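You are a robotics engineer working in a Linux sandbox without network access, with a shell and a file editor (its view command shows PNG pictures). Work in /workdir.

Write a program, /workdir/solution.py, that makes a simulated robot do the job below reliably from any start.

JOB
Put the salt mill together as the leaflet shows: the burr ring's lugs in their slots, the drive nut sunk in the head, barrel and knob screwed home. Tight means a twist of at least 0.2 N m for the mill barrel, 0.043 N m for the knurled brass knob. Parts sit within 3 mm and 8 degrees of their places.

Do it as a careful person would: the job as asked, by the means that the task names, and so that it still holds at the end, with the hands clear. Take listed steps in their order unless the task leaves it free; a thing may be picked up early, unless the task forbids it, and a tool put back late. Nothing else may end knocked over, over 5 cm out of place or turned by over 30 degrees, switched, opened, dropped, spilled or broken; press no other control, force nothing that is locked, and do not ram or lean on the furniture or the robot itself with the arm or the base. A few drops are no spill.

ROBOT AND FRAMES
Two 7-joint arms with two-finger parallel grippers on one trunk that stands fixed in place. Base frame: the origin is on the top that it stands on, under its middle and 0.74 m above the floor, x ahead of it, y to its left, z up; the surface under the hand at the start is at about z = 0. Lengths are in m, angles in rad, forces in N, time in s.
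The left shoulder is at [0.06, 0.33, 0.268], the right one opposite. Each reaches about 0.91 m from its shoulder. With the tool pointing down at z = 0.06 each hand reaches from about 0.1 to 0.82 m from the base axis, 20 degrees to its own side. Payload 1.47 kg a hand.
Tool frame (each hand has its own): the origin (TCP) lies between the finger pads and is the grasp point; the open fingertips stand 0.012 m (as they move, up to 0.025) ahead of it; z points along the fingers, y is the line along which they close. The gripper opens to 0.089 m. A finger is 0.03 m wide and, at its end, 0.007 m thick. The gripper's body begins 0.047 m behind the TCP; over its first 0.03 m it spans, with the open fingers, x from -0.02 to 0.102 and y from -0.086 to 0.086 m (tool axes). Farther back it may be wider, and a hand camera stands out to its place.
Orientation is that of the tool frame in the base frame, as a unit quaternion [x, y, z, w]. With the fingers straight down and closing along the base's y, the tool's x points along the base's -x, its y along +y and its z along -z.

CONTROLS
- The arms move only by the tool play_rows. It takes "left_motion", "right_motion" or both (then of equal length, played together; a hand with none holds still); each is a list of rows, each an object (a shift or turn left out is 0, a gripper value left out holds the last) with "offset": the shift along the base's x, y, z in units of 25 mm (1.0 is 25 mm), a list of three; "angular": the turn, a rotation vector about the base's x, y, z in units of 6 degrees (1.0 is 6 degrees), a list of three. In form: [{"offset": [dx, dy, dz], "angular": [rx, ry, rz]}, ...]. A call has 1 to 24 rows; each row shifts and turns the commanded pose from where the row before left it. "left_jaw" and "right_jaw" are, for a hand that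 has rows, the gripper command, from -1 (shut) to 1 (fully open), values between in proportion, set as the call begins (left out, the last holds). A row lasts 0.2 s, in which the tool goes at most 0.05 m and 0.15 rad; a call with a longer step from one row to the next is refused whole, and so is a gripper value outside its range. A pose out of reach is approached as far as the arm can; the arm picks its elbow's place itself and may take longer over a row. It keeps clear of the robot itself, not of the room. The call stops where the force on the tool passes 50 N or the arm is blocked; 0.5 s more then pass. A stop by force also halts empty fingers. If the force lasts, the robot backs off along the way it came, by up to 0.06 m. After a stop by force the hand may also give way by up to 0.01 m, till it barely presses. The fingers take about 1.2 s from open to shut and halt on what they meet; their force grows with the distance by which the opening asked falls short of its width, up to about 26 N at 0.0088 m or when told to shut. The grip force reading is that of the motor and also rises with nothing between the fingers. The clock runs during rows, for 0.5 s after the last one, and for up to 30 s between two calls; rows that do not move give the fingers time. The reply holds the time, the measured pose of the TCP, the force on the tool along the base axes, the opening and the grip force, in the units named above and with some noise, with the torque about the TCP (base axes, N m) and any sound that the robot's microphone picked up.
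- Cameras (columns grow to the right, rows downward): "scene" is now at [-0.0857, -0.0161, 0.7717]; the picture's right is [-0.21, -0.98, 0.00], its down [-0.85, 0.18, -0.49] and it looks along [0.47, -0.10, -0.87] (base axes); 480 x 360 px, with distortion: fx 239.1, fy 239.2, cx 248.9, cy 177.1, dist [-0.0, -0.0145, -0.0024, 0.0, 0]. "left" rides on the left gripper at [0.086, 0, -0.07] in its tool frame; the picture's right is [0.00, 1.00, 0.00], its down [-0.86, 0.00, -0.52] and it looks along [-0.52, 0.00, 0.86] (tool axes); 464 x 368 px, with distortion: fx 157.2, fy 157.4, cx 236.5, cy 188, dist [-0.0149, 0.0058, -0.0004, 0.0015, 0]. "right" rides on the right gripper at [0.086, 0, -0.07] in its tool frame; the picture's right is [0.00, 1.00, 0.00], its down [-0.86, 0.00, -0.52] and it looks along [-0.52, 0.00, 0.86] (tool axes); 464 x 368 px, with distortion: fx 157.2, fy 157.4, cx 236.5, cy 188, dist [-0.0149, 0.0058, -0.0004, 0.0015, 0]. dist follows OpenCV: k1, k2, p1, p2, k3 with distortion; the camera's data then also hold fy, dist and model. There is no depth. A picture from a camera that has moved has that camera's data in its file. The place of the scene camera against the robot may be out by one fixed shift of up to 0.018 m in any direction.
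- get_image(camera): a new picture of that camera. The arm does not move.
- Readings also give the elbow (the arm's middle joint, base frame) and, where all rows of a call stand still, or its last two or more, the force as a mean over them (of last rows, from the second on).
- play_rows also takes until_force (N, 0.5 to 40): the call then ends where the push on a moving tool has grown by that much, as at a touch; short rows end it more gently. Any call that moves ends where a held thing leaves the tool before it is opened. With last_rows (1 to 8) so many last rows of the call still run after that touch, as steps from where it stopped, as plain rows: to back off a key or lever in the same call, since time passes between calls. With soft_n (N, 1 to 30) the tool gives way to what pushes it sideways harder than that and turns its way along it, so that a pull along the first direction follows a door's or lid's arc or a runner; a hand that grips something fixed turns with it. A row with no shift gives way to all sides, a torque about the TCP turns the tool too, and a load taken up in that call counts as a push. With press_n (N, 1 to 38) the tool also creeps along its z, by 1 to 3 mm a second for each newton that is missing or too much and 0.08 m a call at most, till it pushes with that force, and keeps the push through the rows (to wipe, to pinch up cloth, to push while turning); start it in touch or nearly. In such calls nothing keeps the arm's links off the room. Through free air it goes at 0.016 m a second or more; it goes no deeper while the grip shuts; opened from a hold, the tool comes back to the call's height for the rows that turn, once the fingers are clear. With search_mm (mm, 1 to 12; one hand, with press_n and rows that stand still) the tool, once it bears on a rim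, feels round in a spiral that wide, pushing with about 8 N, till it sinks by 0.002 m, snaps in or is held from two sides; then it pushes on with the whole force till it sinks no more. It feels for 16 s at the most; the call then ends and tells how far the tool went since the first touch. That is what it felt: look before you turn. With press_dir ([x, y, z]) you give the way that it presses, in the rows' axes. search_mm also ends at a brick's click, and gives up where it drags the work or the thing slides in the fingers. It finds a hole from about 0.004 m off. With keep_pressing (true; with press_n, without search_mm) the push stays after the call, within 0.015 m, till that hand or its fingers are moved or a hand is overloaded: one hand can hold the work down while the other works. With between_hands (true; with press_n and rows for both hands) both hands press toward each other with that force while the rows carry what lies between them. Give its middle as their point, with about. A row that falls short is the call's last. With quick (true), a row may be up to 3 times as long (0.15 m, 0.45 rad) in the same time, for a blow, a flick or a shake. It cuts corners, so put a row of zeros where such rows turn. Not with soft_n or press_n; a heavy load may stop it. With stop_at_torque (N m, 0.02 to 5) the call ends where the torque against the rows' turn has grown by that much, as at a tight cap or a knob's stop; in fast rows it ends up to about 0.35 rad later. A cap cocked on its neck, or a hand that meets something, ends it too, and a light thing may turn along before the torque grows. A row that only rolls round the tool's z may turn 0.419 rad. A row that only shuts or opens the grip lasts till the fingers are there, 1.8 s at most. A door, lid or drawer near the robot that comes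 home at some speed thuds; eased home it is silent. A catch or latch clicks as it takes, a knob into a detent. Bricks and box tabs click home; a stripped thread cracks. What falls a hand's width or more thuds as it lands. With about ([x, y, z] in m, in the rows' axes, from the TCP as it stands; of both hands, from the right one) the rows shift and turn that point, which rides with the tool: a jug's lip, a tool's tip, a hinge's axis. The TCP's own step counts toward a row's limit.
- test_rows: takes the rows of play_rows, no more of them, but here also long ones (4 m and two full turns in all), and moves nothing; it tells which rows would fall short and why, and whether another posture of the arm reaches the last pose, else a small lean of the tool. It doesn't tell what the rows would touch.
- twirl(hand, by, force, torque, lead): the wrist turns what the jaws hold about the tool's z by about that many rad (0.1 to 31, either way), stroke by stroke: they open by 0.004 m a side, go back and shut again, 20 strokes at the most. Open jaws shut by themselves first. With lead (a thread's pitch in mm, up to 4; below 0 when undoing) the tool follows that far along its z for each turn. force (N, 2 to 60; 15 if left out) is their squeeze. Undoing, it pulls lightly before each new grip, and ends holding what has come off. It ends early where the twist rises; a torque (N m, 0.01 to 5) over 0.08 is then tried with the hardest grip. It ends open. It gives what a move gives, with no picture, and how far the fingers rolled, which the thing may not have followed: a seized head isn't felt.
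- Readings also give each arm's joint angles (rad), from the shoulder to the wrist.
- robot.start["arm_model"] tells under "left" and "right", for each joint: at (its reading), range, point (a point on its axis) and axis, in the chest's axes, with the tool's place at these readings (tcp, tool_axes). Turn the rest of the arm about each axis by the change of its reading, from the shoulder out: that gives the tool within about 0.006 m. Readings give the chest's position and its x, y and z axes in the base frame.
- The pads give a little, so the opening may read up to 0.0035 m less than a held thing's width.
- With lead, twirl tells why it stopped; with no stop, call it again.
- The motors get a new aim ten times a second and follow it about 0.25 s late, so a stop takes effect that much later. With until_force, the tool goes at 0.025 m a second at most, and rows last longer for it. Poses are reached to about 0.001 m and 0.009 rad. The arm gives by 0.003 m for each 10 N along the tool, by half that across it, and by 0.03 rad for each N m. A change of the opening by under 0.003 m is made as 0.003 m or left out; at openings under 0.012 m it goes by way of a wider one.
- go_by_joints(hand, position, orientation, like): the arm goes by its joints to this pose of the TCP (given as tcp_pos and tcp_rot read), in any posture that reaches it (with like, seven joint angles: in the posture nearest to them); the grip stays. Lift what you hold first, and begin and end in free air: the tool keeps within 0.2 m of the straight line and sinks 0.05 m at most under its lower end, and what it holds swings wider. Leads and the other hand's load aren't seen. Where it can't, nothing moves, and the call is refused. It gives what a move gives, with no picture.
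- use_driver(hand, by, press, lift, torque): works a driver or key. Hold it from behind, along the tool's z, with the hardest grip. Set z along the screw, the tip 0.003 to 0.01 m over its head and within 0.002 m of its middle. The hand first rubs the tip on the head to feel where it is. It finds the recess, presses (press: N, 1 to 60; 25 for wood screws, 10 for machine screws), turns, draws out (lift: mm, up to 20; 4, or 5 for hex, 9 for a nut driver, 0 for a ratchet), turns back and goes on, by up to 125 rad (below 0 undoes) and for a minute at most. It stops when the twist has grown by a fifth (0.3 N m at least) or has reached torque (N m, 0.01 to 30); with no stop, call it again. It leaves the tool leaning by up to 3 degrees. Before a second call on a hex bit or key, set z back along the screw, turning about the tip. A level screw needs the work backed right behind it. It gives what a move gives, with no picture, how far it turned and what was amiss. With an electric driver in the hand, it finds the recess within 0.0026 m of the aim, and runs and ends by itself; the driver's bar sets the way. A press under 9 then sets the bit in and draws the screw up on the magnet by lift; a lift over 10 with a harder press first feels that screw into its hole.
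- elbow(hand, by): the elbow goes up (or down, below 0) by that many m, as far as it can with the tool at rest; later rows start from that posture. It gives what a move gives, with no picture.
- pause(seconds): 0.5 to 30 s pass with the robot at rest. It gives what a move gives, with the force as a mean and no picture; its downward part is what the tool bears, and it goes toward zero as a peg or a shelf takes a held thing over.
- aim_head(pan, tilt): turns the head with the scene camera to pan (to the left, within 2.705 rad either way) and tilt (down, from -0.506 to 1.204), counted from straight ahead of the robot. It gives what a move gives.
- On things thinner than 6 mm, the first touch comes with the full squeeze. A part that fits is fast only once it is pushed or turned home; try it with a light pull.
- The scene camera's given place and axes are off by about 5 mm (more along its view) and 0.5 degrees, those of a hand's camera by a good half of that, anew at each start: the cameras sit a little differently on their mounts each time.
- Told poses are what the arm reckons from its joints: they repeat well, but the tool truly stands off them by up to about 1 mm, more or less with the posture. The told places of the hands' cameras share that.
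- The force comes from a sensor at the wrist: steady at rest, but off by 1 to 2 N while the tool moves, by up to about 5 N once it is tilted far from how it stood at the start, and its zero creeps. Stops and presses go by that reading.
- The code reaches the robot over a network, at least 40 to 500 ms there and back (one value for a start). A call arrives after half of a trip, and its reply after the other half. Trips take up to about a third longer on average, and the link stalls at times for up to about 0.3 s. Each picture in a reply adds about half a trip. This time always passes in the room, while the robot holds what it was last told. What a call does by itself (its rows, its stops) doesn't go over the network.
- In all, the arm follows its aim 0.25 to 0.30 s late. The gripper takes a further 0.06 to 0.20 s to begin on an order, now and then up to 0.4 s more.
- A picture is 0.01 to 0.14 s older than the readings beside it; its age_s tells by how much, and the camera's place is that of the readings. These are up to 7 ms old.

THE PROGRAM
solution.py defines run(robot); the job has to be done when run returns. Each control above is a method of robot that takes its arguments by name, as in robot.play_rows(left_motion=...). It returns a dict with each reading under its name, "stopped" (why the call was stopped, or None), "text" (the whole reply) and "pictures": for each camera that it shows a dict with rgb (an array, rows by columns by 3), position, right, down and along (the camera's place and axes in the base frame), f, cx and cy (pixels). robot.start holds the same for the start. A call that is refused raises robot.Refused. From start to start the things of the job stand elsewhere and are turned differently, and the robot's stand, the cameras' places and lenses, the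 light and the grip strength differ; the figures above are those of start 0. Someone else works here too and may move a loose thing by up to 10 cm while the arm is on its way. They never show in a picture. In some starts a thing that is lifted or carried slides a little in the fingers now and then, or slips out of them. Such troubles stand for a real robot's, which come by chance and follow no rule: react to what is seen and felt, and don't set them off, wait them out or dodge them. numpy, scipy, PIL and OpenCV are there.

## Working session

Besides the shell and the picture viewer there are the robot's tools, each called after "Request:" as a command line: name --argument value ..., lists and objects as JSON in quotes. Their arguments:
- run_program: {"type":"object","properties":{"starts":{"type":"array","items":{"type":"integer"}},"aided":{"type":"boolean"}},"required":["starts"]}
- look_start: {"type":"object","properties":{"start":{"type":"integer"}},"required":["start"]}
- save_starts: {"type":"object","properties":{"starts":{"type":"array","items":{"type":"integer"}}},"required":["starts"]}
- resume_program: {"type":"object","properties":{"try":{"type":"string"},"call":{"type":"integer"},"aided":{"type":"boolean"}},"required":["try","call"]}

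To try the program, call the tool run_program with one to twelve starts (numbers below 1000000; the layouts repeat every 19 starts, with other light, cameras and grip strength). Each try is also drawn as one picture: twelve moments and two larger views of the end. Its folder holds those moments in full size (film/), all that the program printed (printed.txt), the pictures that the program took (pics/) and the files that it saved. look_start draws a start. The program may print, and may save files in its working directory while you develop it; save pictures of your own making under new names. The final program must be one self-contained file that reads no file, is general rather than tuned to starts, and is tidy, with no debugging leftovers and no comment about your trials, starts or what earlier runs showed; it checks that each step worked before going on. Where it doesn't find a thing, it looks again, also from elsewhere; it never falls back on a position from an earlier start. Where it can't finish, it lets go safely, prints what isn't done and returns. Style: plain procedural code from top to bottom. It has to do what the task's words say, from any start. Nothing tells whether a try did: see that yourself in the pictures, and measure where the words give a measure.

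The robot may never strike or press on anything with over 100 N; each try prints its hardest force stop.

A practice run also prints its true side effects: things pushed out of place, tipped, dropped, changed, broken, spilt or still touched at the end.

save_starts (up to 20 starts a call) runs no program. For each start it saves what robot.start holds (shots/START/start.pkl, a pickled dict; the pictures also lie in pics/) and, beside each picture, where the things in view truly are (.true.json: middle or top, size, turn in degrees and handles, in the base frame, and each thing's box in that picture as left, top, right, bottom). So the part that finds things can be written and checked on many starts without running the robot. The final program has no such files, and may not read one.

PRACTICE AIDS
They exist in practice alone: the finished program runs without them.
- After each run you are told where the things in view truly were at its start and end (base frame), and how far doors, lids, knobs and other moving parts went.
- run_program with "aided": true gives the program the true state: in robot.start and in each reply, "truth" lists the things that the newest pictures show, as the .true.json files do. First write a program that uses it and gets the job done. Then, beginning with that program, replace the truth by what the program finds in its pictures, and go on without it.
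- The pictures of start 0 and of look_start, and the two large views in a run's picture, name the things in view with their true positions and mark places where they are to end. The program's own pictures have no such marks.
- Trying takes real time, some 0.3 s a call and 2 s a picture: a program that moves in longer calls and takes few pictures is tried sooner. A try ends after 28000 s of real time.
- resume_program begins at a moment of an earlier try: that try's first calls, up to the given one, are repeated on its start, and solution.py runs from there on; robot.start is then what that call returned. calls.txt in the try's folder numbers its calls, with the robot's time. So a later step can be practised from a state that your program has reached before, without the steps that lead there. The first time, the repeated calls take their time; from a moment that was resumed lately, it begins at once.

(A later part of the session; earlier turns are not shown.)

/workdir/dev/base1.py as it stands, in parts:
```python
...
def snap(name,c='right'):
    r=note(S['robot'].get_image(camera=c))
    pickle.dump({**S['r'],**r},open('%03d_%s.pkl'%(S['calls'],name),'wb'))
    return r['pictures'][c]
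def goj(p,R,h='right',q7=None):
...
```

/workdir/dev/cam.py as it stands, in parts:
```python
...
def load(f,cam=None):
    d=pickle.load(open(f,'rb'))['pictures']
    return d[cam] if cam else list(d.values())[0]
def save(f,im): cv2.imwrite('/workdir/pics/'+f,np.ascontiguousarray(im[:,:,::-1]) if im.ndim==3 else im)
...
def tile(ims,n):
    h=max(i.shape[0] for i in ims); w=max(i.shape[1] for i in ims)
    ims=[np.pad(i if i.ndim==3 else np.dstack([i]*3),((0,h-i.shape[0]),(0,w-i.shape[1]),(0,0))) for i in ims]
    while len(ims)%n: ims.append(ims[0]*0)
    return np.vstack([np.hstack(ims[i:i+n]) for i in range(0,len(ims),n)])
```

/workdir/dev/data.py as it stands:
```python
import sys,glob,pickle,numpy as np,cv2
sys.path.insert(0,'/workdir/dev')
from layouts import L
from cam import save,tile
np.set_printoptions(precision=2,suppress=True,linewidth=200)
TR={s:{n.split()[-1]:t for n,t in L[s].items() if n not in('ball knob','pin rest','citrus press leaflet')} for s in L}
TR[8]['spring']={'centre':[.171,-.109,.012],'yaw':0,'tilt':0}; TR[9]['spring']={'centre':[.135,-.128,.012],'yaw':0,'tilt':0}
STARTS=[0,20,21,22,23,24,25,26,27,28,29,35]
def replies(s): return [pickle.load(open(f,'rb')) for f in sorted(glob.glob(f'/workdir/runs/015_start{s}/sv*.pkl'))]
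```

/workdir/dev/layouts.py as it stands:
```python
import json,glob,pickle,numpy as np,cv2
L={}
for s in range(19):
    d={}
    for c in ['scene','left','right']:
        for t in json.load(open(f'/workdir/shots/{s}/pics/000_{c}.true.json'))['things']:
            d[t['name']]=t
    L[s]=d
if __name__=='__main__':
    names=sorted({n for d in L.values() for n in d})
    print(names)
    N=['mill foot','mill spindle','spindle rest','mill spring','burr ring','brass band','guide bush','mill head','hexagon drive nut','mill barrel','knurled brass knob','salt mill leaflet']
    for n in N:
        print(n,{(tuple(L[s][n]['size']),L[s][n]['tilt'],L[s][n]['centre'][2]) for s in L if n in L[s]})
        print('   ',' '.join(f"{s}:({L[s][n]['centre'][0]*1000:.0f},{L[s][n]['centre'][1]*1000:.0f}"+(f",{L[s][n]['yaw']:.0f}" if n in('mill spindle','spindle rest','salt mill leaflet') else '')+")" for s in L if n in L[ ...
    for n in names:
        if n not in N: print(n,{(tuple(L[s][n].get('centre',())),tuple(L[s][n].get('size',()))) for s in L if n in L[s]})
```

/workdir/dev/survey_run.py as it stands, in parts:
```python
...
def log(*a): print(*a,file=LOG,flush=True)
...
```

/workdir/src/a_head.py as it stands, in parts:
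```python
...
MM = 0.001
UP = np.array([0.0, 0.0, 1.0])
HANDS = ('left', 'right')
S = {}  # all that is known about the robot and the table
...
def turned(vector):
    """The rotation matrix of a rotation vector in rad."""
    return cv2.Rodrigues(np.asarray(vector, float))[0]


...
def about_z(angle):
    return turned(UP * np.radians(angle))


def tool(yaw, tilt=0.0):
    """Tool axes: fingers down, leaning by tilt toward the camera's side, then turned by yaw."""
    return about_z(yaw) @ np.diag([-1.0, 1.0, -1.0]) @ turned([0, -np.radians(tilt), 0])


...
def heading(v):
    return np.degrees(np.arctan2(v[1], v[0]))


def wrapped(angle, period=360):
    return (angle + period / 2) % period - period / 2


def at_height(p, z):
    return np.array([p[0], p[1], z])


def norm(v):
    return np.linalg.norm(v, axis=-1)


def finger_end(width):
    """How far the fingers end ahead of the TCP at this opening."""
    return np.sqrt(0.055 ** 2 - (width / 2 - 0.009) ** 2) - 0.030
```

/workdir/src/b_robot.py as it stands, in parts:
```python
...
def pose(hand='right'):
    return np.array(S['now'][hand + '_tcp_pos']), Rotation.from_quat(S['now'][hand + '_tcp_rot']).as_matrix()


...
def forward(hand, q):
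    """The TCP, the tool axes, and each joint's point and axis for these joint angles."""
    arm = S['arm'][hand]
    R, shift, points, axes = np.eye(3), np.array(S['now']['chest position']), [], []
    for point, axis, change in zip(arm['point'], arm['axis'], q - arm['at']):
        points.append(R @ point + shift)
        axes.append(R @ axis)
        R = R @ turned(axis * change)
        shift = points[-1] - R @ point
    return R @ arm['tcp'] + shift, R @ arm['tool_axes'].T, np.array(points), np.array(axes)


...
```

View /workdir/pics/v.png

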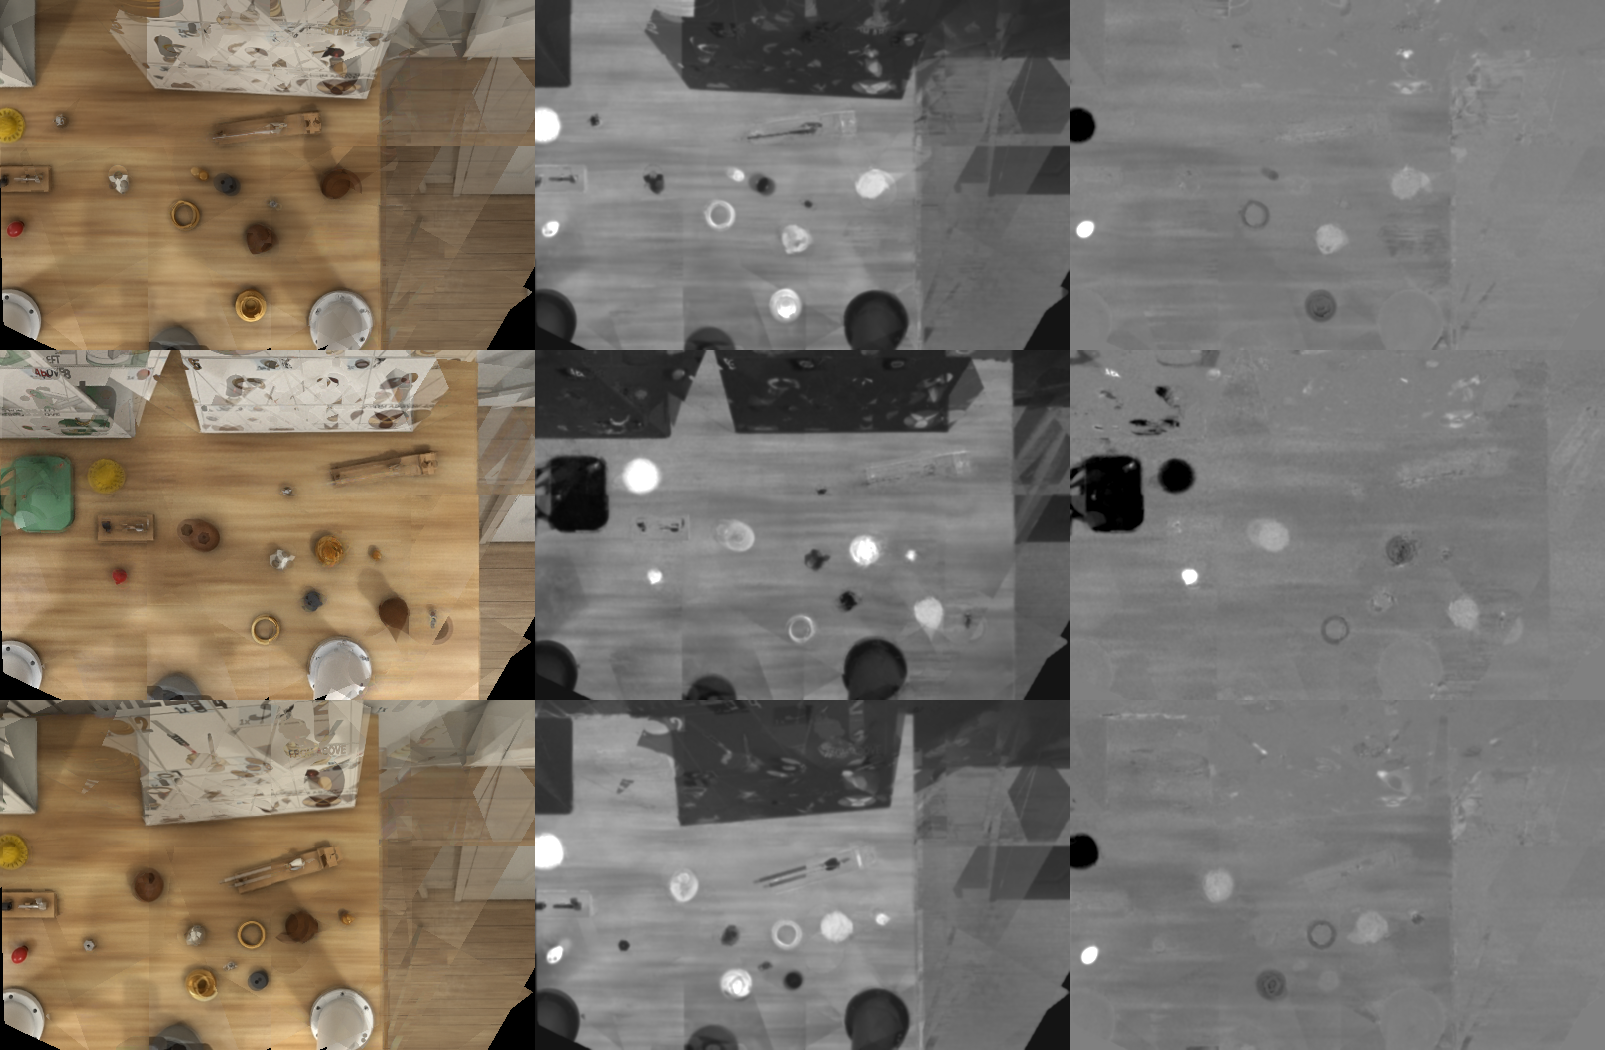

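```bash
cd /workdir && cat > src/p_parts.py <<'E'
PROFILE = {name: np.array(points) * MM for name, points in {
    'foot': [(0, 0), (29, 0), (29, 18), (20.5, 18), (20.5, 30), (16.6, 30), (16.6, 14), (10.7, 14), (10.7, 4), (0, 4)],
    'spindle': [(0, 0), (10, 0), (10, 10), (6, 24), (2.6, 24), (2.6, 149), (2, 149), (2, 163), (0, 163)],
    'spring': [(4.2, 0), (5.7, 0), (5.7, 24), (4.2, 24)],
    'ring': [(10.5, 0), (16, 0), (16, 28), (6.5, 28), (6.5, 14)],
    'barrel': [(21, 0), (28, 0), (28, 12), (24.5, 35), (24.3, 62), (26.3, 80), (26, 85), (21, 85), (21, 97),
               (14.2, 97), (14.2, 30)],
    'band': [(21.5, 0), (26.5, 0), (26.5, 8), (21.5, 8)],
    'bush': [(4, 0), (14, 0), (14, 8), (17.5, 8), (17.5, 18), (4, 18)],
    'head': [(21.5, 0), (26.5, 0), (28.2, 8), (28, 18), (24.5, 28), (18.5, 37), (10.7, 37), (10.7, 31), (4, 31),
             (4, 14), (21.5, 14)],
    'nut': [(3, 0), (10, 0), (10, 14), (3, 14)],
    'knob': [(0, 0), (9, 0), (10.3, 5), (10.3, 12), (9, 16), (6, 20), (0, 20)],
}.items()}
E
cat > src/c_vision.py <<'E'


# ---------------------------------------------------------------- pictures

def view_of(picture, hand):
    """A hand camera's picture with its colour measures, its edges and the pixels that the gripper leaves free."""
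    view = dict(picture, hand=hand)
    rgb = picture['rgb'].astype(np.float32)
    r, g, b = np.moveaxis(np.log(cv2.GaussianBlur(rgb, (0, 0), 0.7) + 8), 2, 0)
    colour = np.dstack([g, r - b, r - g - 0.4 * (r - b)])
    tcp, R = pose(hand)
    gap = S['now'][hand + '_width'] / 2
    end = finger_end(2 * gap)
    free = np.ones(r.shape, np.float32)
    free[int(project(view, tcp + R @ [0.026, 0, -0.042])[1]):] = 0
    for side in (-1, 1):
        for shape in ([(-1, 3), (11, 3), (-1, -45), (18, -45)], [(-1, -35), (26, -35), (50, -60), (0, -62)]):
            corners = [(x, side * (gap + y * MM), end + z * MM) for y, z in shape for x in (-0.018, 0.018)]
            cv2.fillConvexPoly(free, cv2.convexHull(project(view, tcp + corners @ R.T).astype(np.int32)), 0)
    view.update(colour=colour, free=free)
    sharp = cv2.GaussianBlur(rgb @ np.float32([[0.33, 1, 1], [0.33, 0, -1.3], [0.33, -1.3, 0]]) / 130, (0, 0), 0.7)
    view['slope'] = [cv2.Scharr(sharp, -1, 1 - k, k, scale=1 / 32) for k in (0, 1)]
    return view


def camera(view):
    """The camera's place and axes, corrected by what is known about its mount."""
    axes, mount = np.c_[view['right'], view['down'], view['along']], S['mount'][view['hand']]
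    return view['position'] + axes @ mount[:3], axes @ turned(mount[3:])


def project(view, points):
    eye, axes = camera(view)
    local = (points - eye) @ axes
    x, y = (np.clip(local[..., k] / np.maximum(local[..., 2], MM), -2.5, 2.5) for k in (0, 1))
    k1, k2, p1, p2, k3 = view['dist']
    rr = x * x + y * y
    gain = 1 + rr * (k1 + rr * (k2 + rr * k3))
    return np.stack([view['cx'] + view['f'] * (x * gain + 2 * p1 * x * y + p2 * (rr + 2 * x * x)),
                     view['cy'] + view['fy'] * (y * gain + 2 * p2 * x * y + p1 * (rr + 2 * y * y))], -1)


def sample(image, pixels, how=cv2.INTER_LINEAR):
    """The image at a two-dimensional array of pixel positions; zero outside it."""
    return cv2.remap(image, pixels.astype(np.float32), None, how)


def outline(name, base, axes, eye):
    """Points on the edges of a part that can be seen from the eye, with the edges' directions there."""
    profile = PROFILE[name]
    eye = (eye - base) @ axes
    run = np.roll(profile, -1, 0) - profile
    normal = run[:, ::-1] * [1, -1] / norm(run)[:, None]
    points, tangents = [], []
    for i, (r, z) in enumerate(profile):
        a = np.linspace(0, 2 * np.pi, int(r / (0.3 * MM)), endpoint=False)
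        rim = np.c_[np.cos(a), np.sin(a), 0 * a]
        before, after = (n[0] * (rim @ eye - r) + n[1] * (eye[2] - z) > 0 for n in normal[[i - 1, i]])
        if normal[i - 1] @ run[i] < 0:
            rim = rim[(before | after) if normal[i - 1] @ normal[i] < 0.4 else (before != after)]
            points.append(r * rim + z * UP)
            tangents.append(np.cross(UP, rim))
        reach = r * normal[i, 0] - normal[i, 1] * (eye[2] - z)
        if abs(reach) < normal[i, 0] * norm(eye[:2]):
            along = profile[i] + np.arange(MM, norm(run[i]), 2 * MM)[:, None] * run[i] / norm(run[i])
            for side in (-1, 1):
                a = np.arctan2(eye[1], eye[0]) + side * np.arccos(reach / normal[i, 0] / norm(eye[:2]))
                plane = np.array([[np.cos(a), np.sin(a), 0], UP])
                points.append(along @ plane)
                tangents.append(np.tile(run[i] @ plane / norm(run[i]), (len(along), 1)))
    points, tangents = np.vstack(points), np.vstack(tangents)
    solid = cv2.fillPoly(np.zeros((700, 130), np.uint8), [np.round(profile * 4000).astype(np.int32) + [0, 2]], 1)
    rays = points[:, None] + ((eye - points) / norm(eye - points)[:, None])[:, None] * np.arange(1, 90)[:, None] * MM
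    cells = np.dstack([norm(rays[..., :2]), rays[..., 2]]) * 4000 + [0, 2]
    seen = ~sample(cv2.erode(solid, None), cells, cv2.INTER_NEAREST).any(1)
    return base + points[seen] @ axes.T, tangents[seen] @ axes.T


def edge_support(view, points, tangents, shifts):
    """For each shift of an outline, how well edges in the picture follow it, from 0 to 1."""
    along = project(view, points + MM * tangents) - project(view, points)
    pixels = project(view, points + shifts[:, None])
    weight = norm(along) * sample(view['free'], project(view, points)[None])[0]
    along /= norm(along)[:, None]
    gx, gy = (sample(slope, pixels, cv2.INTER_CUBIC) for slope in view['slope'])
    across = norm(gx * along[:, 1:] - gy * along[:, :1])
    strength = np.maximum(across - norm(gx * along[:, :1] + gy * along[:, 1:]), 0)
    return strength / (strength + 0.08) @ weight / (weight.sum() + 5)


def fit(view, name, base, axes, reach, ways=((1, 0, 0), (0, 1, 0))):
    """Shifts a part along two directions till its outline lies on the picture's edges."""
    while reach > 0.3 * MM:
        steps = np.linspace(-reach, reach, 15)
        shifts = np.dstack(np.meshgrid(steps, steps)).reshape(-1, 2) @ np.array(ways, float)
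        support = edge_support(view, *outline(name, base, axes, camera(view)[0]), shifts)
        base = base + shifts[support.argmax()]
        reach /= 4
    return base, support.max()


def in_view(view, name, base):
    radius, height = PROFILE[name].max(0)
    box = base + np.array([(x, y, z) for x in (-radius, radius) for y in (-radius, radius) for z in (0, height)])
    return sample(view['free'], project(view, box)[None]).min() > 0.5


def calibrate(views, places, reach):
    """Finds the camera's true seat on its mount: the one with which all views agree on where the parts stand."""
    hand, names, sightings = views[0]['hand'], list(places), []
    for view in views:
        for k, name in enumerate(names):
            if in_view(view, name, places[name]) and norm((places[name] - view['position'])[:2]) < 0.25:
                base, support = fit(view, name, places[name], np.eye(3), reach)
                z = outline(name, base, np.eye(3), view['position'])[0][:, 2].mean()
                sightings.append((view, k, z, project(view, base + z * UP)))

    def misfit(x):
        S['mount'][hand] = x[:6]
        errors = [project(view, np.r_[x[6 + 2 * k:8 + 2 * k], z]) - pixel for view, k, z, pixel in sightings]
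        return np.r_[np.ravel(errors), x[:3] / 0.01, x[3:6] / 0.015]

    first = np.r_[S['mount'][hand], np.ravel([places[name][:2] for name in names])]
    best = optimize.least_squares(misfit, first, loss='cauchy', f_scale=0.7, x_scale=MM)
    S['mount'][hand] = best.x[:6]
    S['dbg'] = best.fun, sightings
    return {name: np.r_[best.x[6 + 2 * k:8 + 2 * k], 0] for k, name in enumerate(names)}
E
cat > dev/off.py <<'E'
import sys; sys.path.insert(0,'/workdir/dev')
from data import *
import time,os
for f in ('a_head','p_parts','b_robot','c_vision'): exec(compile(open(f'/workdir/src/{f}.py').read(),f,'exec'))
def views_of(s):
    S['mount']={h:np.zeros(6) for h in HANDS}; V=[]
    for r in replies(s): S['now']=r; V.append(view_of(r['pictures']['right'],'right'))
    return V
def truth(s,n): return at_height(TR[s%19][n]['centre'],0)
def overlay(v,n,b,A=np.eye(3),size=200,half=None):
    P,T=outline(n,b,A,camera(v)[0]); uv=project(v,P); c=(uv.min(0)+uv.max(0))/2; h=half or np.ptp(uv,axis=0).max()*.6+4; k=size/2/h
    im=cv2.warpAffine(v['rgb'],np.array([[k,0,size/2-k*c[0]],[0,k,size/2-k*c[1]]]),(size,size),flags=cv2.INTER_CUBIC)
    for u in ((uv-c)*k+size/2).round().astype(int):
        if 0<=u.min() and u.max()<size: im[u[1],u[0]]=(0,255,255)
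    return im
E
python3 - <<'E'
exec(open('/workdir/dev/off.py').read())
M={}
for s in STARTS:
    t=time.time(); V=views_of(s); N='foot ring barrel band bush head nut knob'.split(); P={n:truth(s,n) for n in N}
    for reach in (.008,.0025): P=calibrate(V,P,reach)
    f,sg=S['dbg']; M[s]=S['mount']['right'].copy()
    print(s,len(sg),'rms px %.2f max %.1f'%(f[:-6].std(),abs(f).max()),M[s]*1000,'err',np.array([norm(P[n]-truth(s,n)) for n in N])*1000,np.mean([P[n]-truth(s,n) for n in N],0)[:2]*1000,'%.1fs'%(time.time()-t))
    if s in (0,27):
        ims=[] if s==0 else ims
        for n in N:
            vs=sorted([v for v in V if in_view(v,n,P[n])],key=lambda v:norm(v['position']-P[n]))
            for v in (vs[0],vs[min(2,len(vs)-1)]): ims.append(overlay(v,n,P[n],size=170))
pickle.dump(M,open('/workdir/dev/mounts.pkl','wb'))
v=V[0]; save('v.png',np.vstack([tile(ims,8),np.pad((v['rgb']*(.5+.5*v['free'][...,None])).astype(np.uint8)[180:],((0,0),(0,1360-464),(0,0)))]))
E
```

```text
0 27 rms px 0.23 max 0.9 [-1.69  2.14 -3.51 -0.2  -4.06 -1.2 ] err [2.35 1.94 1.25 1.63 1.4  2.11 1.66 1.41] [ 0.16 -1.69] 2.0s
20 26 rms px 0.12 max 0.4 [-0.04  1.39  3.61  0.93 -1.23  2.11] err [2.37 1.14 1.02 2.05 1.83 2.17 1.   1.37] [-1.37  0.83] 1.5s
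21 30 rms px 0.47 max 1.8 [ 1.42 -1.42  6.22 -0.8   0.02 -2.77] err [1.25 1.06 1.7  2.44 1.72 1.22 0.68 0.44] [-0.41 -1.18] 2.5s
22 27 rms px 0.19 max 0.7 [-1.89  2.62 -1.04 -4.31 -1.86  1.88] err [1.66 1.91 1.63 1.69 1.4  1.4  2.02 1.46] [-0.5  -1.49] 1.8s
23 23 rms px 0.14 max 0.6 [-0.91 -0.53  6.04  7.98  3.12 -0.11] err [2.78 1.86 1.92 2.07 2.34 2.06 1.92 2.07] [ 0.9  -1.81] 1.8s
24 33 rms px 0.23 max 1.1 [ 0.75  0.55 -0.79  2.01  7.11 -3.77] err [3.04 2.67 2.15 1.69 2.61 1.9  2.13 2.61] [2.32 0.28] 2.1s
25 26 rms px 0.16 max 0.7 [ 0.2  -0.26 -6.99 -1.77  4.36  2.68] err [1.34 2.06 2.06 2.01 1.69 1.57 1.28 1.34] [ 0.63 -1.5 ] 1.6s
26 26 rms px 0.23 max 0.9 [ 3.26 -1.85  1.53  1.    1.68  2.  ] err [1.82 1.85 1.23 2.03 1.74 1.46 1.81 1.5 ] [0.45 1.57] 1.7s
27 23 rms px 0.14 max 0.4 [ 0.85  1.02 -2.18  3.19  3.11  5.33] err [1.92 1.53 1.88 2.31 2.19 2.93 2.37 3.03] [-1.68 -1.52] 1.4s
28 27 rms px 0.17 max 0.6 [ 3.47  4.28 -4.34 -1.17 -1.85  2.37] err [1.83 2.21 1.8  2.34 2.68 2.59 2.44 1.77] [-1.88  1.13] 1.8s
29 29 rms px 0.22 max 0.6 [ 5.16  1.38  2.31  3.19  0.1  -3.46] err [1.74 2.28 1.86 1.93 1.79 1.45 2.07 1.61] [-0.75  1.61] 1.9s
35 25 rms px 0.16 max 0.7 [ 1.45  0.96 -2.6   5.27 -1.1   4.99] err [0.96 0.77 0.92 0.79 1.34 0.6  0.81 1.61] [ 0.4  -0.86] 1.5s
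```

View /workdir/pics/v.png

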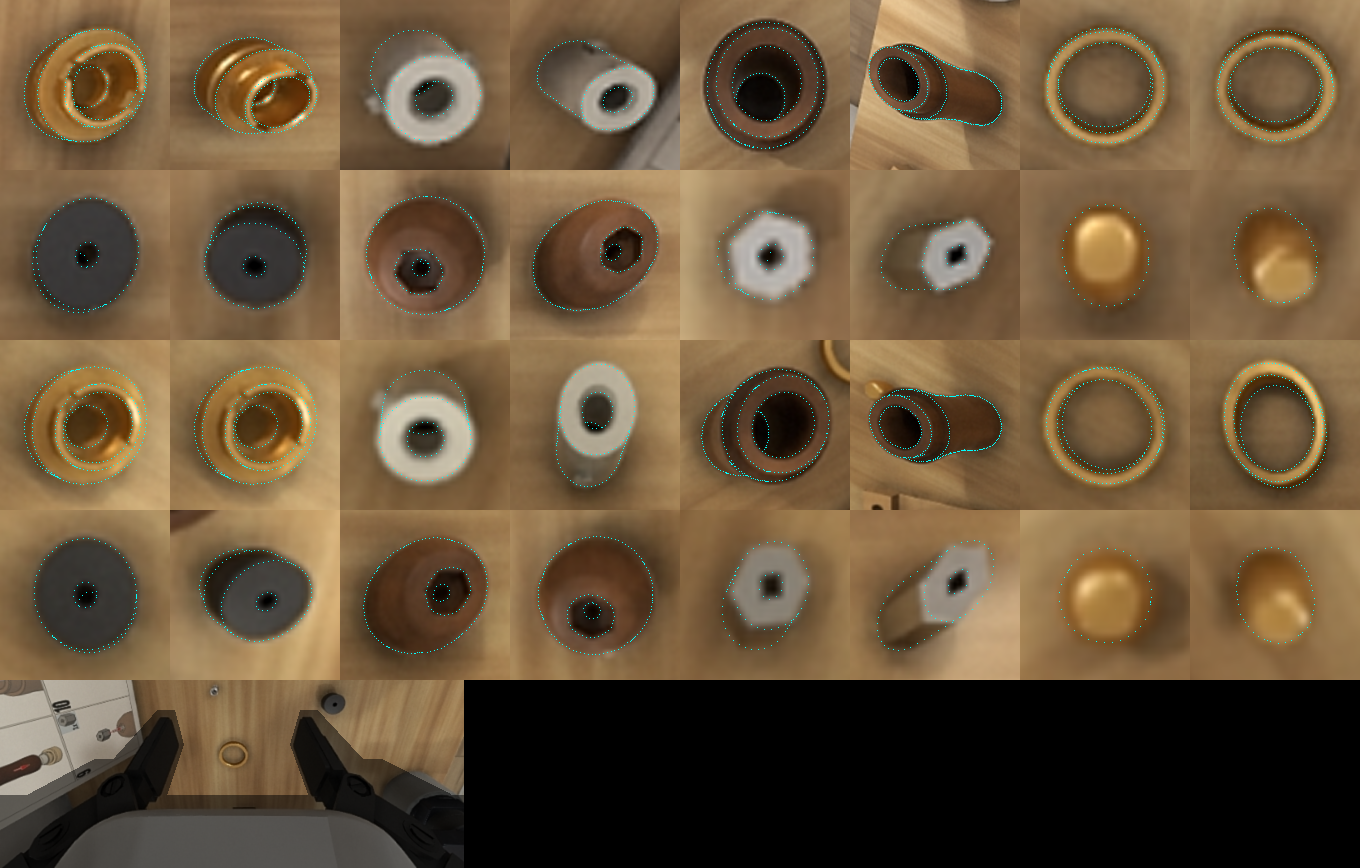

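```bash
cd /workdir && python3 - <<'E'
exec(open('/workdir/dev/off.py').read())
for s in STARTS:
    D=[];A=[]
    for r in replies(s):
        S['now']=r; p,R=pose(); c=r['pictures']['right']; D.append(c['position']-p-R@[.086,0,-.07]); A.append(R.T@c['along'])
    print(s,np.mean(D,0)*1000,np.std(D,0)*1000,np.mean(A,0)*1000,np.std(A,0)*1000)
for f in ['runs/014_start0/006_t.pkl','runs/014_start0/074_t.pkl','runs/007_start0/held_nut.pkl']:
    r=pickle.load(open(f,'rb')); S['now']=r; p,R=pose(); print((r['pictures']['right']['position']-p-R@[.086,0,-.07])*1000)
E
```

```text
0 [ 0.18 -1.86 -0.07] [0.22 0.18 0.22] [-517.23   -0.73  855.84] [1.39 1.32 0.82]
20 [-1.95  0.09 -0.  ] [0.19 0.53 0.25] [-517.19   -0.06  855.88] [0.84 1.35 0.48]
21 [-0.13 -2.12 -0.08] [0.23 0.42 0.24] [-516.98   -0.83  856.  ] [0.85 1.16 0.53]
22 [-0.41 -1.36  0.05] [0.21 0.24 0.17] [-517.     -0.14  855.98] [0.98 0.87 0.56]
23 [ 0.77 -1.57 -0.11] [0.36 0.49 0.14] [-517.1     0.07  855.92] [1.67 1.96 1.02]
24 [ 2.19  0.31 -0.03] [0.3  0.28 0.17] [-516.89   -0.67  856.05] [1.05 1.63 0.65]
25 [ 0.95 -1.74 -0.04] [0.36 0.4  0.2 ] [-517.34   -0.05  855.77] [1.37 1.78 0.83]
26 [-0.18  1.74  0.03] [0.21 0.31 0.37] [-516.33   -0.65  856.38] [2.29 2.14 1.39]
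27 [-1.44 -1.04  0.03] [0.29 0.34 0.39] [-517.29    0.28  855.82] [0.74 1.37 0.47]
28 [-2.13  0.42 -0.15] [0.22 0.31 0.17] [-517.18   -0.8   855.89] [0.88 1.16 0.54]
29 [-0.79  1.27  0.09] [0.34 0.21 0.39] [-517.06   -0.52  855.95] [1.62 1.27 0.98]
35 [ 0.75 -1.13 -0.09] [0.19 0.15 0.19] [-517.09   -0.23  855.89] [1.25 0.85 0.74]
[ 0.04 -1.97 -0.36]
[ 0.22 -1.58 -0.26]
[ 0.05 -1.53  0.28]
```

```bash
cd /workdir
python3 - <<'E'
s=open('/workdir/dev/off.py').read()
s=s.replace("""    for r in replies(s): S['now']=r; V.append(view_of(r['pictures']['right'],'right'))
""","""    D=[]
    for r in replies(s): S['now']=r; V.append(view_of(r['pictures']['right'],'right')); p,R=pose(); D.append(r['pictures']['right']['position']-p-R@[.086,0,-.07]); V[-1]['position']=r['pictures']['right']['position']
    for v in V: v['position']=v['position']-np.mean(D,0)
""")
open('/workdir/dev/off.py','w').write(s)
exec(s)
M={}; ST={}
TOP={'foot':[(25,18),(18.5,30)],'ring':[(11.5,28)],'barrel':[(17.5,97),(10,30)],'band':[(24,8)],'bush':[(11,18)],'head':[(15,37),(22,30)],'nut':[(6.5,14),(0.1,14)],'knob':[(5,16)],'spring':[(4,20),(3,10)]}
for s in STARTS:
    V=views_of(s); N='foot ring barrel band bush head nut knob'.split(); P={n:truth(s,n) for n in N}
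    for reach in (.008,.0025): P=calibrate(V,P,reach)
    M[s]=S['mount']['right'].copy(); P['spring']=truth(s,'spring')
    G=np.dstack(np.meshgrid(np.arange(.15,.42,.005),np.arange(-.3,.15,.005),[0]))
    ref=np.median(np.vstack([sample(v['colour'],project(v,G))[sample(v['free'],project(v,G))>.99] for v in V]),0); print(s,ref,end='; ')
    a=np.linspace(0,6.28,24)
    for n in TOP:
        for r,z in TOP[n]+[(PROFILE[n][:,0].max()*1000+8,0)]:
            Q=P[n]+np.c_[r*np.cos(a),r*np.sin(a),z+0*a]*MM
            for v in V:
                if in_view(v,n,P[n]) and norm((P[n]-v['position'])[:2])<.25: ST.setdefault((n,r,z) if z else 'table',[]).append(np.median(sample(v['colour'],project(v,Q)[None])[0],0)-ref)
    for k,Q in (('leaflet',G[:20,:8]+[.42,.12,.05]),('floor',G[:20,:20]+[0,-.7,-.74])):
        for v in V:
            if sample(v['free'],project(v,Q)).min()>.9: ST.setdefault(k,[]).append(np.median(sample(v['colour'],project(v,Q)).reshape(-1,3),0)-ref)
pickle.dump(M,open('/workdir/dev/mounts.pkl','wb')); print()
for k,v in ST.items(): print(k,len(v),*np.percentile(v,[3,50,97],axis=0).T)
E
```

```text
0 [ 4.86  0.53 -0.  ]; 20 [ 4.74  0.59 -0.01]; 21 [4.73 0.6  0.01]; 22 [ 4.75  0.54 -0.02]; 23 [ 4.69  0.52 -0.02]; 24 [ 4.89  0.62 -0.  ]; 25 [ 4.8   0.65 -0.01]; 26 [ 4.84  0.53 -0.01]; 27 [ 4.74  0.64 -0.01]; 28 [ 4.71  0.68 -0.01]; 29 [ 4.84  0.5  -0.  ]; 35 [ 4.73  0.57 -0.01]; 
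('foot', 25, 18) 32 [-0.26 -0.09  0.37] [0.09 0.34 0.51] [-0.07 -0.06 -0.04]
('foot', 18.5, 30) 32 [-0.21 -0.03  0.29] [0.05 0.3  0.37] [-0.06 -0.05 -0.04]
table 363 [-0.46 -0.16  0.12] [-0.1   0.    0.07] [-0.01  0.    0.02]
('ring', 11.5, 28) 43 [0.32 0.48 0.63] [-0.48 -0.45 -0.42] [-0.01 -0.    0.  ]
('barrel', 17.5, 97) 28 [-0.62 -0.47 -0.22] [-0.12  0.07  0.12] [0.07 0.08 0.09]
('barrel', 10, 30) 28 [-1.97 -0.87 -0.69] [-0.19  0.31  0.48] [0.04 0.06 0.09]
('band', 24, 8) 42 [-0.06  0.08  0.27] [0.1  0.19 0.22] [-0.05 -0.04 -0.03]
('bush', 11, 18) 40 [-0.84 -0.66 -0.33] [-0.54 -0.51 -0.48] [0.01 0.01 0.02]
('head', 15, 37) 38 [-0.66 -0.52 -0.38] [-0.04  0.1   0.15] [0.08 0.09 0.09]
('head', 22, 30) 38 [-0.75 -0.6  -0.5 ] [0.12 0.19 0.24] [0.06 0.08 0.09]
('nut', 6.5, 14) 48 [0.08 0.25 0.64] [-0.52 -0.46 -0.42] [0.   0.01 0.02]
('nut', 0.1, 14) 48 [-1.35 -0.63  0.22] [-0.55 -0.41 -0.18] [-0.01  0.01  0.04]
('knob', 5, 16) 50 [-0.02  0.12  0.3 ] [0.16 0.26 0.3 ] [-0.07 -0.06 -0.04]
('spring', 4, 20) 42 [-0.32 -0.07  0.16] [-0.45 -0.36 -0.  ] [0.01 0.01 0.03]
('spring', 3, 10) 42 [-0.41 -0.1   0.14] [-0.47 -0.4  -0.25] [0.01 0.02 0.03]
leaflet 37 [-0.06  0.47  0.61] [-0.47 -0.45 -0.43] [-0.    0.    0.01]
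floor 117 [-0.82  0.01  0.28] [-0.21 -0.08  0.2 ] [-0.02  0.02  0.05]
```

```bash
cd /workdir && cat > src/d_find.py <<'E'


# ---------------------------------------------------------------- finding things

CELL = 2 * MM
GRID = np.stack(np.meshgrid(np.arange(-0.04, 0.72, CELL), np.arange(-0.76, 0.44, CELL), [0.0], indexing='ij'), -1)[:, :, 0]

# material, the heights at which it is looked for, and its inner and outer radius there, all in mm
LOOK = {'barrel': ('brown', (20, 85), 0, 24), 'head': ('brown', (22,), 0, 27), 'foot': ('brass', (18,), 0, 28),
        'band': ('brass', (6,), 22, 26), 'ring': ('white', (28,), 7, 16), 'bush': ('dark', (16,), 0, 17),
        'knob': ('brass', (13,), 0, 9.5), 'nut': ('steel', (14,), 0, 10), 'spring': ('steel', (6, 11), 0, 5.5)}


def table_colour(views):
    patch = GRID[90:230:3, 230:450:3]
    return np.median(np.vstack([sample(v['colour'], project(v, patch))[sample(v['free'], project(v, patch)) > 0.99]
                                for v in views]), 0)


def likeness(view, material):
    """For each pixel, from 0 to 1, how much it looks like the material, judged against the table's wood."""
    light, warm, red = np.moveaxis(view['colour'] - S['wood'], 2, 0)
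    grey = [-warm / 0.4, 3 - abs(red) / 0.04]
    terms = {'brass': [warm / 0.16, -red / 0.04, 4 + red / 0.04], 'brown': [red / 0.06, 5 - red / 0.04, -light / 0.3],
             'white': grey + [light / 0.3], 'dark': grey + [-light / 0.35], 'steel': grey + [2.5 + light / 0.3],
             'grey': grey, 'wood': [3 - abs(warm) / 0.1, 3 - abs(red - 0.007) / 0.016]}
    return np.clip(np.min(terms[material], 0), 0, 1).astype(np.float32)


def layer(views, material, z):
    """The views' mean likeness to a material over the table at one height: only what is at that height is sharp."""
    total, weights = 0, 0.02
    for view in views:
        pixels = project(view, GRID + z * UP)
        weight = sample(view['free'], pixels) * (0.3 / norm(GRID - view['position'])) ** 4
        total, weights = total + weight * sample(likeness(view, material), pixels), weights + weight
    return (total / weights).astype(np.float32)


def spread(image, mask):
    return cv2.filter2D(image, -1, (mask / mask.sum()).astype(np.float32))


def round_scores(views, name):
    """For each place on the table, how much it looks as if this part stood there."""
    material, heights, inner, outer = LOOK[name]
    x, y = np.mgrid[-20:21, -20:21] * CELL / MM
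    r = np.hypot(x, y)
    scores = []
    for z in heights:
        image = layer(views, material, z * MM)
        round_it = (r > outer + 3) & (r < outer + 12)
        sides = [round_it & (half > 0) for half in (x, -x, y, -y)] + ([r < inner - 3] if inner else [])
        scores.append(spread(image, (r >= inner) & (r <= outer)) - np.max([spread(image, side) for side in sides], 0))
    return np.min(scores, 0)


def spindle_scores(views):
    """For each place, how much it looks like the wide end of the lying spindle, and which way it would point."""
    steel, white = (layer(views, material, 27 * MM) for material in ('steel', 'white'))
    x, y = np.mgrid[-80:81, -80:81] * CELL / MM
    angles, scores = np.arange(0, 360, 2.0), []
    for a in np.radians(angles):
        along, off = x * np.cos(a) + y * np.sin(a), abs(y * np.cos(a) - x * np.sin(a))
        shaft = (along > 28) & (along < 155)
        cone, rod, beside = (along > 0) & (along < 22) & (off < 8), shaft & (off < 2.5), shaft & (off > 6) & (off < 12)
        behind = (along > -12) & (along < -2) & (off < 10)
        scores.append(np.minimum(spread(white, cone) - spread(white, behind), spread(steel, rod) - spread(steel, beside)))
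    return np.max(scores, 0), angles[np.argmax(scores, 0)]
E
sed -i "s/'c_vision')/'c_vision','d_find')/" dev/off.py
python3 - <<'E'
exec(open('/workdir/dev/off.py').read())
M=pickle.load(open('/workdir/dev/mounts.pkl','rb'))
for s in STARTS:
  V=views_of(s); S['wood']=table_colour(V)
  for cal in (0,1):
    t=time.time(); S['mount']['right']=M[s]*cal; taken=np.zeros(GRID.shape[:2],bool); out=[]
    for n in LOOK:
        if n=='nut':
            if not cal: break
            sc,an=spindle_scores(V); T=TR[s%19]['spindle']; u=-about_z(T['yaw'])[:,0]; b=truth(s,'spindle')-u*.0815
            i=np.unravel_index(sc.argmax(),sc.shape); out.append('spin %.2f/%.2f e%.0f a%.0f'%(sc.max(),sc[norm(GRID-b)>.02].max(),norm(GRID[i]-b)*1000,wrapped(an[i]-heading(u))))
            for k in np.arange(0,.17,.01): taken|=norm(GRID-b-u*k)<.018
        sc=round_scores(V,n); sc[taken]=0; d=norm(GRID-truth(s,n)); near=d<PROFILE[n][:,0].max()+.008
        f=np.where(near,0,sc); i=np.unravel_index(f.argmax(),f.shape)
        out.append('%s %.2f/%.2f'%(n[:3],sc[near].max(),f.max())+('@%.0f,%.0f'%tuple(GRID[i][:2]*1000) if f.max()>.6*sc[near].max() else '')); taken|=near
    if cal or s in(25,28,29): print(s,cal,*out,'%.0fs'%(time.time()-t))
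E
```

```text
0 1 bar 0.15/0.23@546,-278 hea 0.72/0.21 foo 0.70/0.24 ban 0.76/0.15 rin 0.79/0.26 bus 0.89/0.27 kno 0.88/0.28 spin 0.84/0.51 e4 a-1 nut 0.78/0.50@410,-38 spr 0.60/0.43@344,272 11s
20 1 bar 0.24/0.20@220,-160 hea 0.73/0.23 foo 0.74/0.22 ban 0.71/0.12 rin 0.86/0.26 bus 0.89/0.27 kno 0.86/0.26 spin 0.80/0.55 e4 a0 nut 0.90/0.60@296,-194 spr 0.68/0.49@346,274 11s
21 1 bar 0.31/0.16 hea 0.65/0.20 foo 0.67/0.25 ban 0.78/0.13 rin 0.80/0.24 bus 0.88/0.27 kno 0.77/0.34 spin 0.72/0.54 e5 a-1 nut 0.87/0.47 spr 0.54/0.49@344,272 11s
22 1 bar 0.31/0.18 hea 0.65/0.20 foo 0.68/0.29 ban 0.84/0.12 rin 0.90/0.26 bus 0.86/0.28 kno 0.86/0.34 spin 0.79/0.50 e5 a0 nut 0.80/0.63@442,24 spr 0.67/0.47@346,274 10s
23 1 bar 0.32/0.18 hea 0.65/0.22 foo 0.64/0.24 ban 0.77/0.12 rin 0.73/0.25 bus 0.88/0.28 kno 0.85/0.30 spin 0.77/0.52 e1 a-1 nut 0.69/0.48@284,-362 spr 0.61/0.47@344,272 9s
24 1 bar 0.22/0.22@548,-228 hea 0.68/0.28 foo 0.65/0.24 ban 0.72/0.12 rin 0.85/0.20 bus 0.87/0.24 kno 0.83/0.26 spin 0.77/0.51 e3 a-1 nut 0.87/0.59@294,-122 spr 0.68/0.50@536,-222 10s
25 0 bar 0.19/0.13@348,0 hea 0.63/0.22 foo 0.60/0.20 ban 0.56/0.13 rin 0.53/0.23 bus 0.74/0.26 kno 0.60/0.29 2s
25 1 bar 0.22/0.16@546,-254 hea 0.68/0.22 foo 0.68/0.28 ban 0.70/0.10 rin 0.85/0.23 bus 0.85/0.26 kno 0.69/0.28 spin 0.79/0.48 e6 a-1 nut 0.87/0.66@144,-256 spr 0.73/0.46@534,-248 11s
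26 1 bar 0.37/0.26@558,-412 hea 0.58/0.33 foo 0.69/0.23 ban 0.72/0.14 rin 0.85/0.25 bus 0.77/0.23 kno 0.79/0.19 spin 0.80/0.44 e2 a0 nut 0.84/0.40 spr 0.45/0.48@544,-426 10s
27 1 bar 0.31/0.11 hea 0.78/0.19 foo 0.73/0.26 ban 0.73/0.11 rin 0.83/0.25 bus 0.82/0.32 kno 0.75/0.31 spin 0.83/0.39 e3 a-1 nut 0.81/0.50@294,270 spr 0.56/0.49@292,304 10s
28 0 bar 0.24/0.15@524,-250 hea 0.61/0.19 foo 0.44/0.19 ban 0.49/0.14 rin 0.43/0.21 bus 0.63/0.23 kno 0.67/0.33 2s
28 1 bar 0.29/0.18@522,-248 hea 0.65/0.19 foo 0.59/0.25 ban 0.68/0.12 rin 0.81/0.19 bus 0.81/0.25 kno 0.81/0.32 spin 0.80/0.53 e3 a-1 nut 0.88/0.45 spr 0.60/0.47@508,-244 10s
29 0 bar 0.20/0.31@232,24 hea 0.65/0.30 foo 0.64/0.19 ban 0.46/0.12 rin 0.49/0.24 bus 0.79/0.31 kno 0.78/0.25 2s
29 1 bar 0.14/0.34@236,24 hea 0.74/0.30 foo 0.73/0.23 ban 0.72/0.12 rin 0.80/0.23 bus 0.86/0.26 kno 0.90/0.25 spin 0.77/0.51 e2 a-2 nut 0.86/0.55@402,-376 spr 0.61/0.45@538,-206 10s
35 1 bar 0.29/0.23@554,-482 hea 0.79/0.43 foo 0.70/0.22 ban 0.73/0.13 rin 0.79/0.21 bus 0.86/0.23 kno 0.86/0.18 spin 0.80/0.43 e5 a-1 nut 0.87/0.54@394,-226 spr 0.67/0.49@540,-472 10s
```

```bash
cd /workdir && python3 - <<'E'
s=open('src/d_find.py').read()
s=s.replace("""LOOK = {'barrel': ('brown', (20, 85), 0, 24), 'head': ('brown', (22,), 0, 27),""","""LOOK = {'barrel': ('brown', (15, 92), 14, 24), 'head': ('brown', (22,), 0, 27),""")
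s=s.replace("""        round_it = (r > outer + 3) & (r < outer + 12)
        sides = [round_it & (half > 0) for half in (x, -x, y, -y)] + ([r < inner - 3] if inner else [])
        scores.append(spread(image, (r >= inner) & (r <= outer)) - np.max([spread(image, side) for side in sides], 0))
""","""        beside = [spread(image, side) for side in sides]
        scores.append(spread(image, (r >= inner) & (r <= outer)) - (np.mean if outer > 20 else np.max)(beside, 0))
""").replace("""    r = np.hypot(x, y)
    scores = []
""","""    r = np.hypot(x, y)
    rim = abs(r - max(outer + 7, 17)) < 4
    sides = [rim & (abs(wrapped(heading([x, y]) - a)) < 23) for a in range(0, 360, 30)]
    scores = []
""")
s+='''

def height_map(views):
    """An upper bound on the height of what stands at each place: rays that end on bare wood pass only free air."""
    cells = GRID[::3, ::3]
    bare = []
    for view in views:
        wood = ndimage.binary_opening((likeness(view, 'wood') * view['free']) > 0.3, iterations=2)
        labels, _ = ndimage.label(wood)
        bare.append(np.uint8(wood & (np.bincount(labels.ravel())[labels] > 3000)))
    filled, heights = True, 0
    for z in np.arange(0.005, 0.28, 0.01):
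        for view, mask in zip(views, bare):
            filled = filled & (sample(mask, project(view, cells + z * UP), cv2.INTER_NEAREST) == 0)
        heights = heights + 0.01 * filled
    return heights
'''
open('src/d_find.py','w').write(s)
exec(open('/workdir/dev/off.py').read())
M=pickle.load(open('/workdir/dev/mounts.pkl','rb')); ims=[]
for s in STARTS:
    V=views_of(s); S['wood']=table_colour(V);S['mount']['right']=M[s]
    t=time.time(); H=height_map(V); ims.append(cv2.resize(cv2.applyColorMap(np.uint8(H[::-1,::-1]*900),cv2.COLORMAP_TURBO)[...,::-1],None,fx=2,fy=2,interpolation=0))
    taken=np.zeros(GRID.shape[:2],bool); out=[]
    for n in LOOK:
        d=norm(GRID-truth(s,n)); near=d<PROFILE[n][:,0].max()+.008
        if n=='nut':
            T=TR[s%19]['spindle']; u=-about_z(T['yaw'])[:,0]; b=truth(s,'spindle')-u*.0815
            for k in np.arange(0,.17,.01): taken|=norm(GRID-b-u*k)<.018
        if n in('barrel','foot','band','nut','spring'):
            sc=round_scores(V,n); sc[taken]=0
            f=np.where(near,0,sc); i=np.unravel_index(f.argmax(),f.shape)
            out.append('%s %.2f/%.2f'%(n[:3],sc[near].max(),f.max())+('@%.0f,%.0f'%tuple(GRID[i][:2]*1000) if f.max()>.6*sc[near].max() else ''))
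        taken|=near
    print(s,*out)
save('v.png',tile(ims,4))
E
```

```text
0 bar 0.33/0.22@544,-276 foo 0.73/0.25 ban 0.78/0.21 nut 0.72/0.47@410,-38 spr 0.66/0.32
20 bar 0.31/0.26@214,-162 foo 0.79/0.22 ban 0.74/0.16 nut 0.89/0.58@296,-196 spr 0.78/0.36
21 bar 0.45/0.23 foo 0.69/0.25 ban 0.77/0.15 nut 0.86/0.32 spr 0.57/0.33
22 bar 0.36/0.23@186,-268 foo 0.69/0.29 ban 0.86/0.14 nut 0.77/0.62@442,24 spr 0.77/0.31
23 bar 0.41/0.21 foo 0.69/0.25 ban 0.79/0.14 nut 0.68/0.46@286,-362 spr 0.66/0.29
24 bar 0.32/0.22@-10,6 foo 0.66/0.25 ban 0.74/0.14 nut 0.86/0.57@294,-122 spr 0.73/0.32
25 bar 0.28/0.23@348,-2 foo 0.71/0.30 ban 0.70/0.16 nut 0.85/0.62@146,-256 spr 0.79/0.24
26 bar 0.41/0.31@336,-60 foo 0.70/0.24 ban 0.74/0.15 nut 0.83/0.23 spr 0.42/0.21
27 bar 0.34/0.13 foo 0.75/0.26 ban 0.76/0.14 nut 0.78/0.37 spr 0.55/0.24
28 bar 0.38/0.16 foo 0.60/0.27 ban 0.72/0.14 nut 0.87/0.36 spr 0.61/0.28
29 bar 0.30/0.43@232,28 foo 0.74/0.23 ban 0.74/0.15 nut 0.85/0.53@402,-376 spr 0.66/0.27
35 bar 0.35/0.24@566,-482 foo 0.72/0.23 ban 0.74/0.15 nut 0.85/0.52@394,-226 spr 0.74/0.21
```

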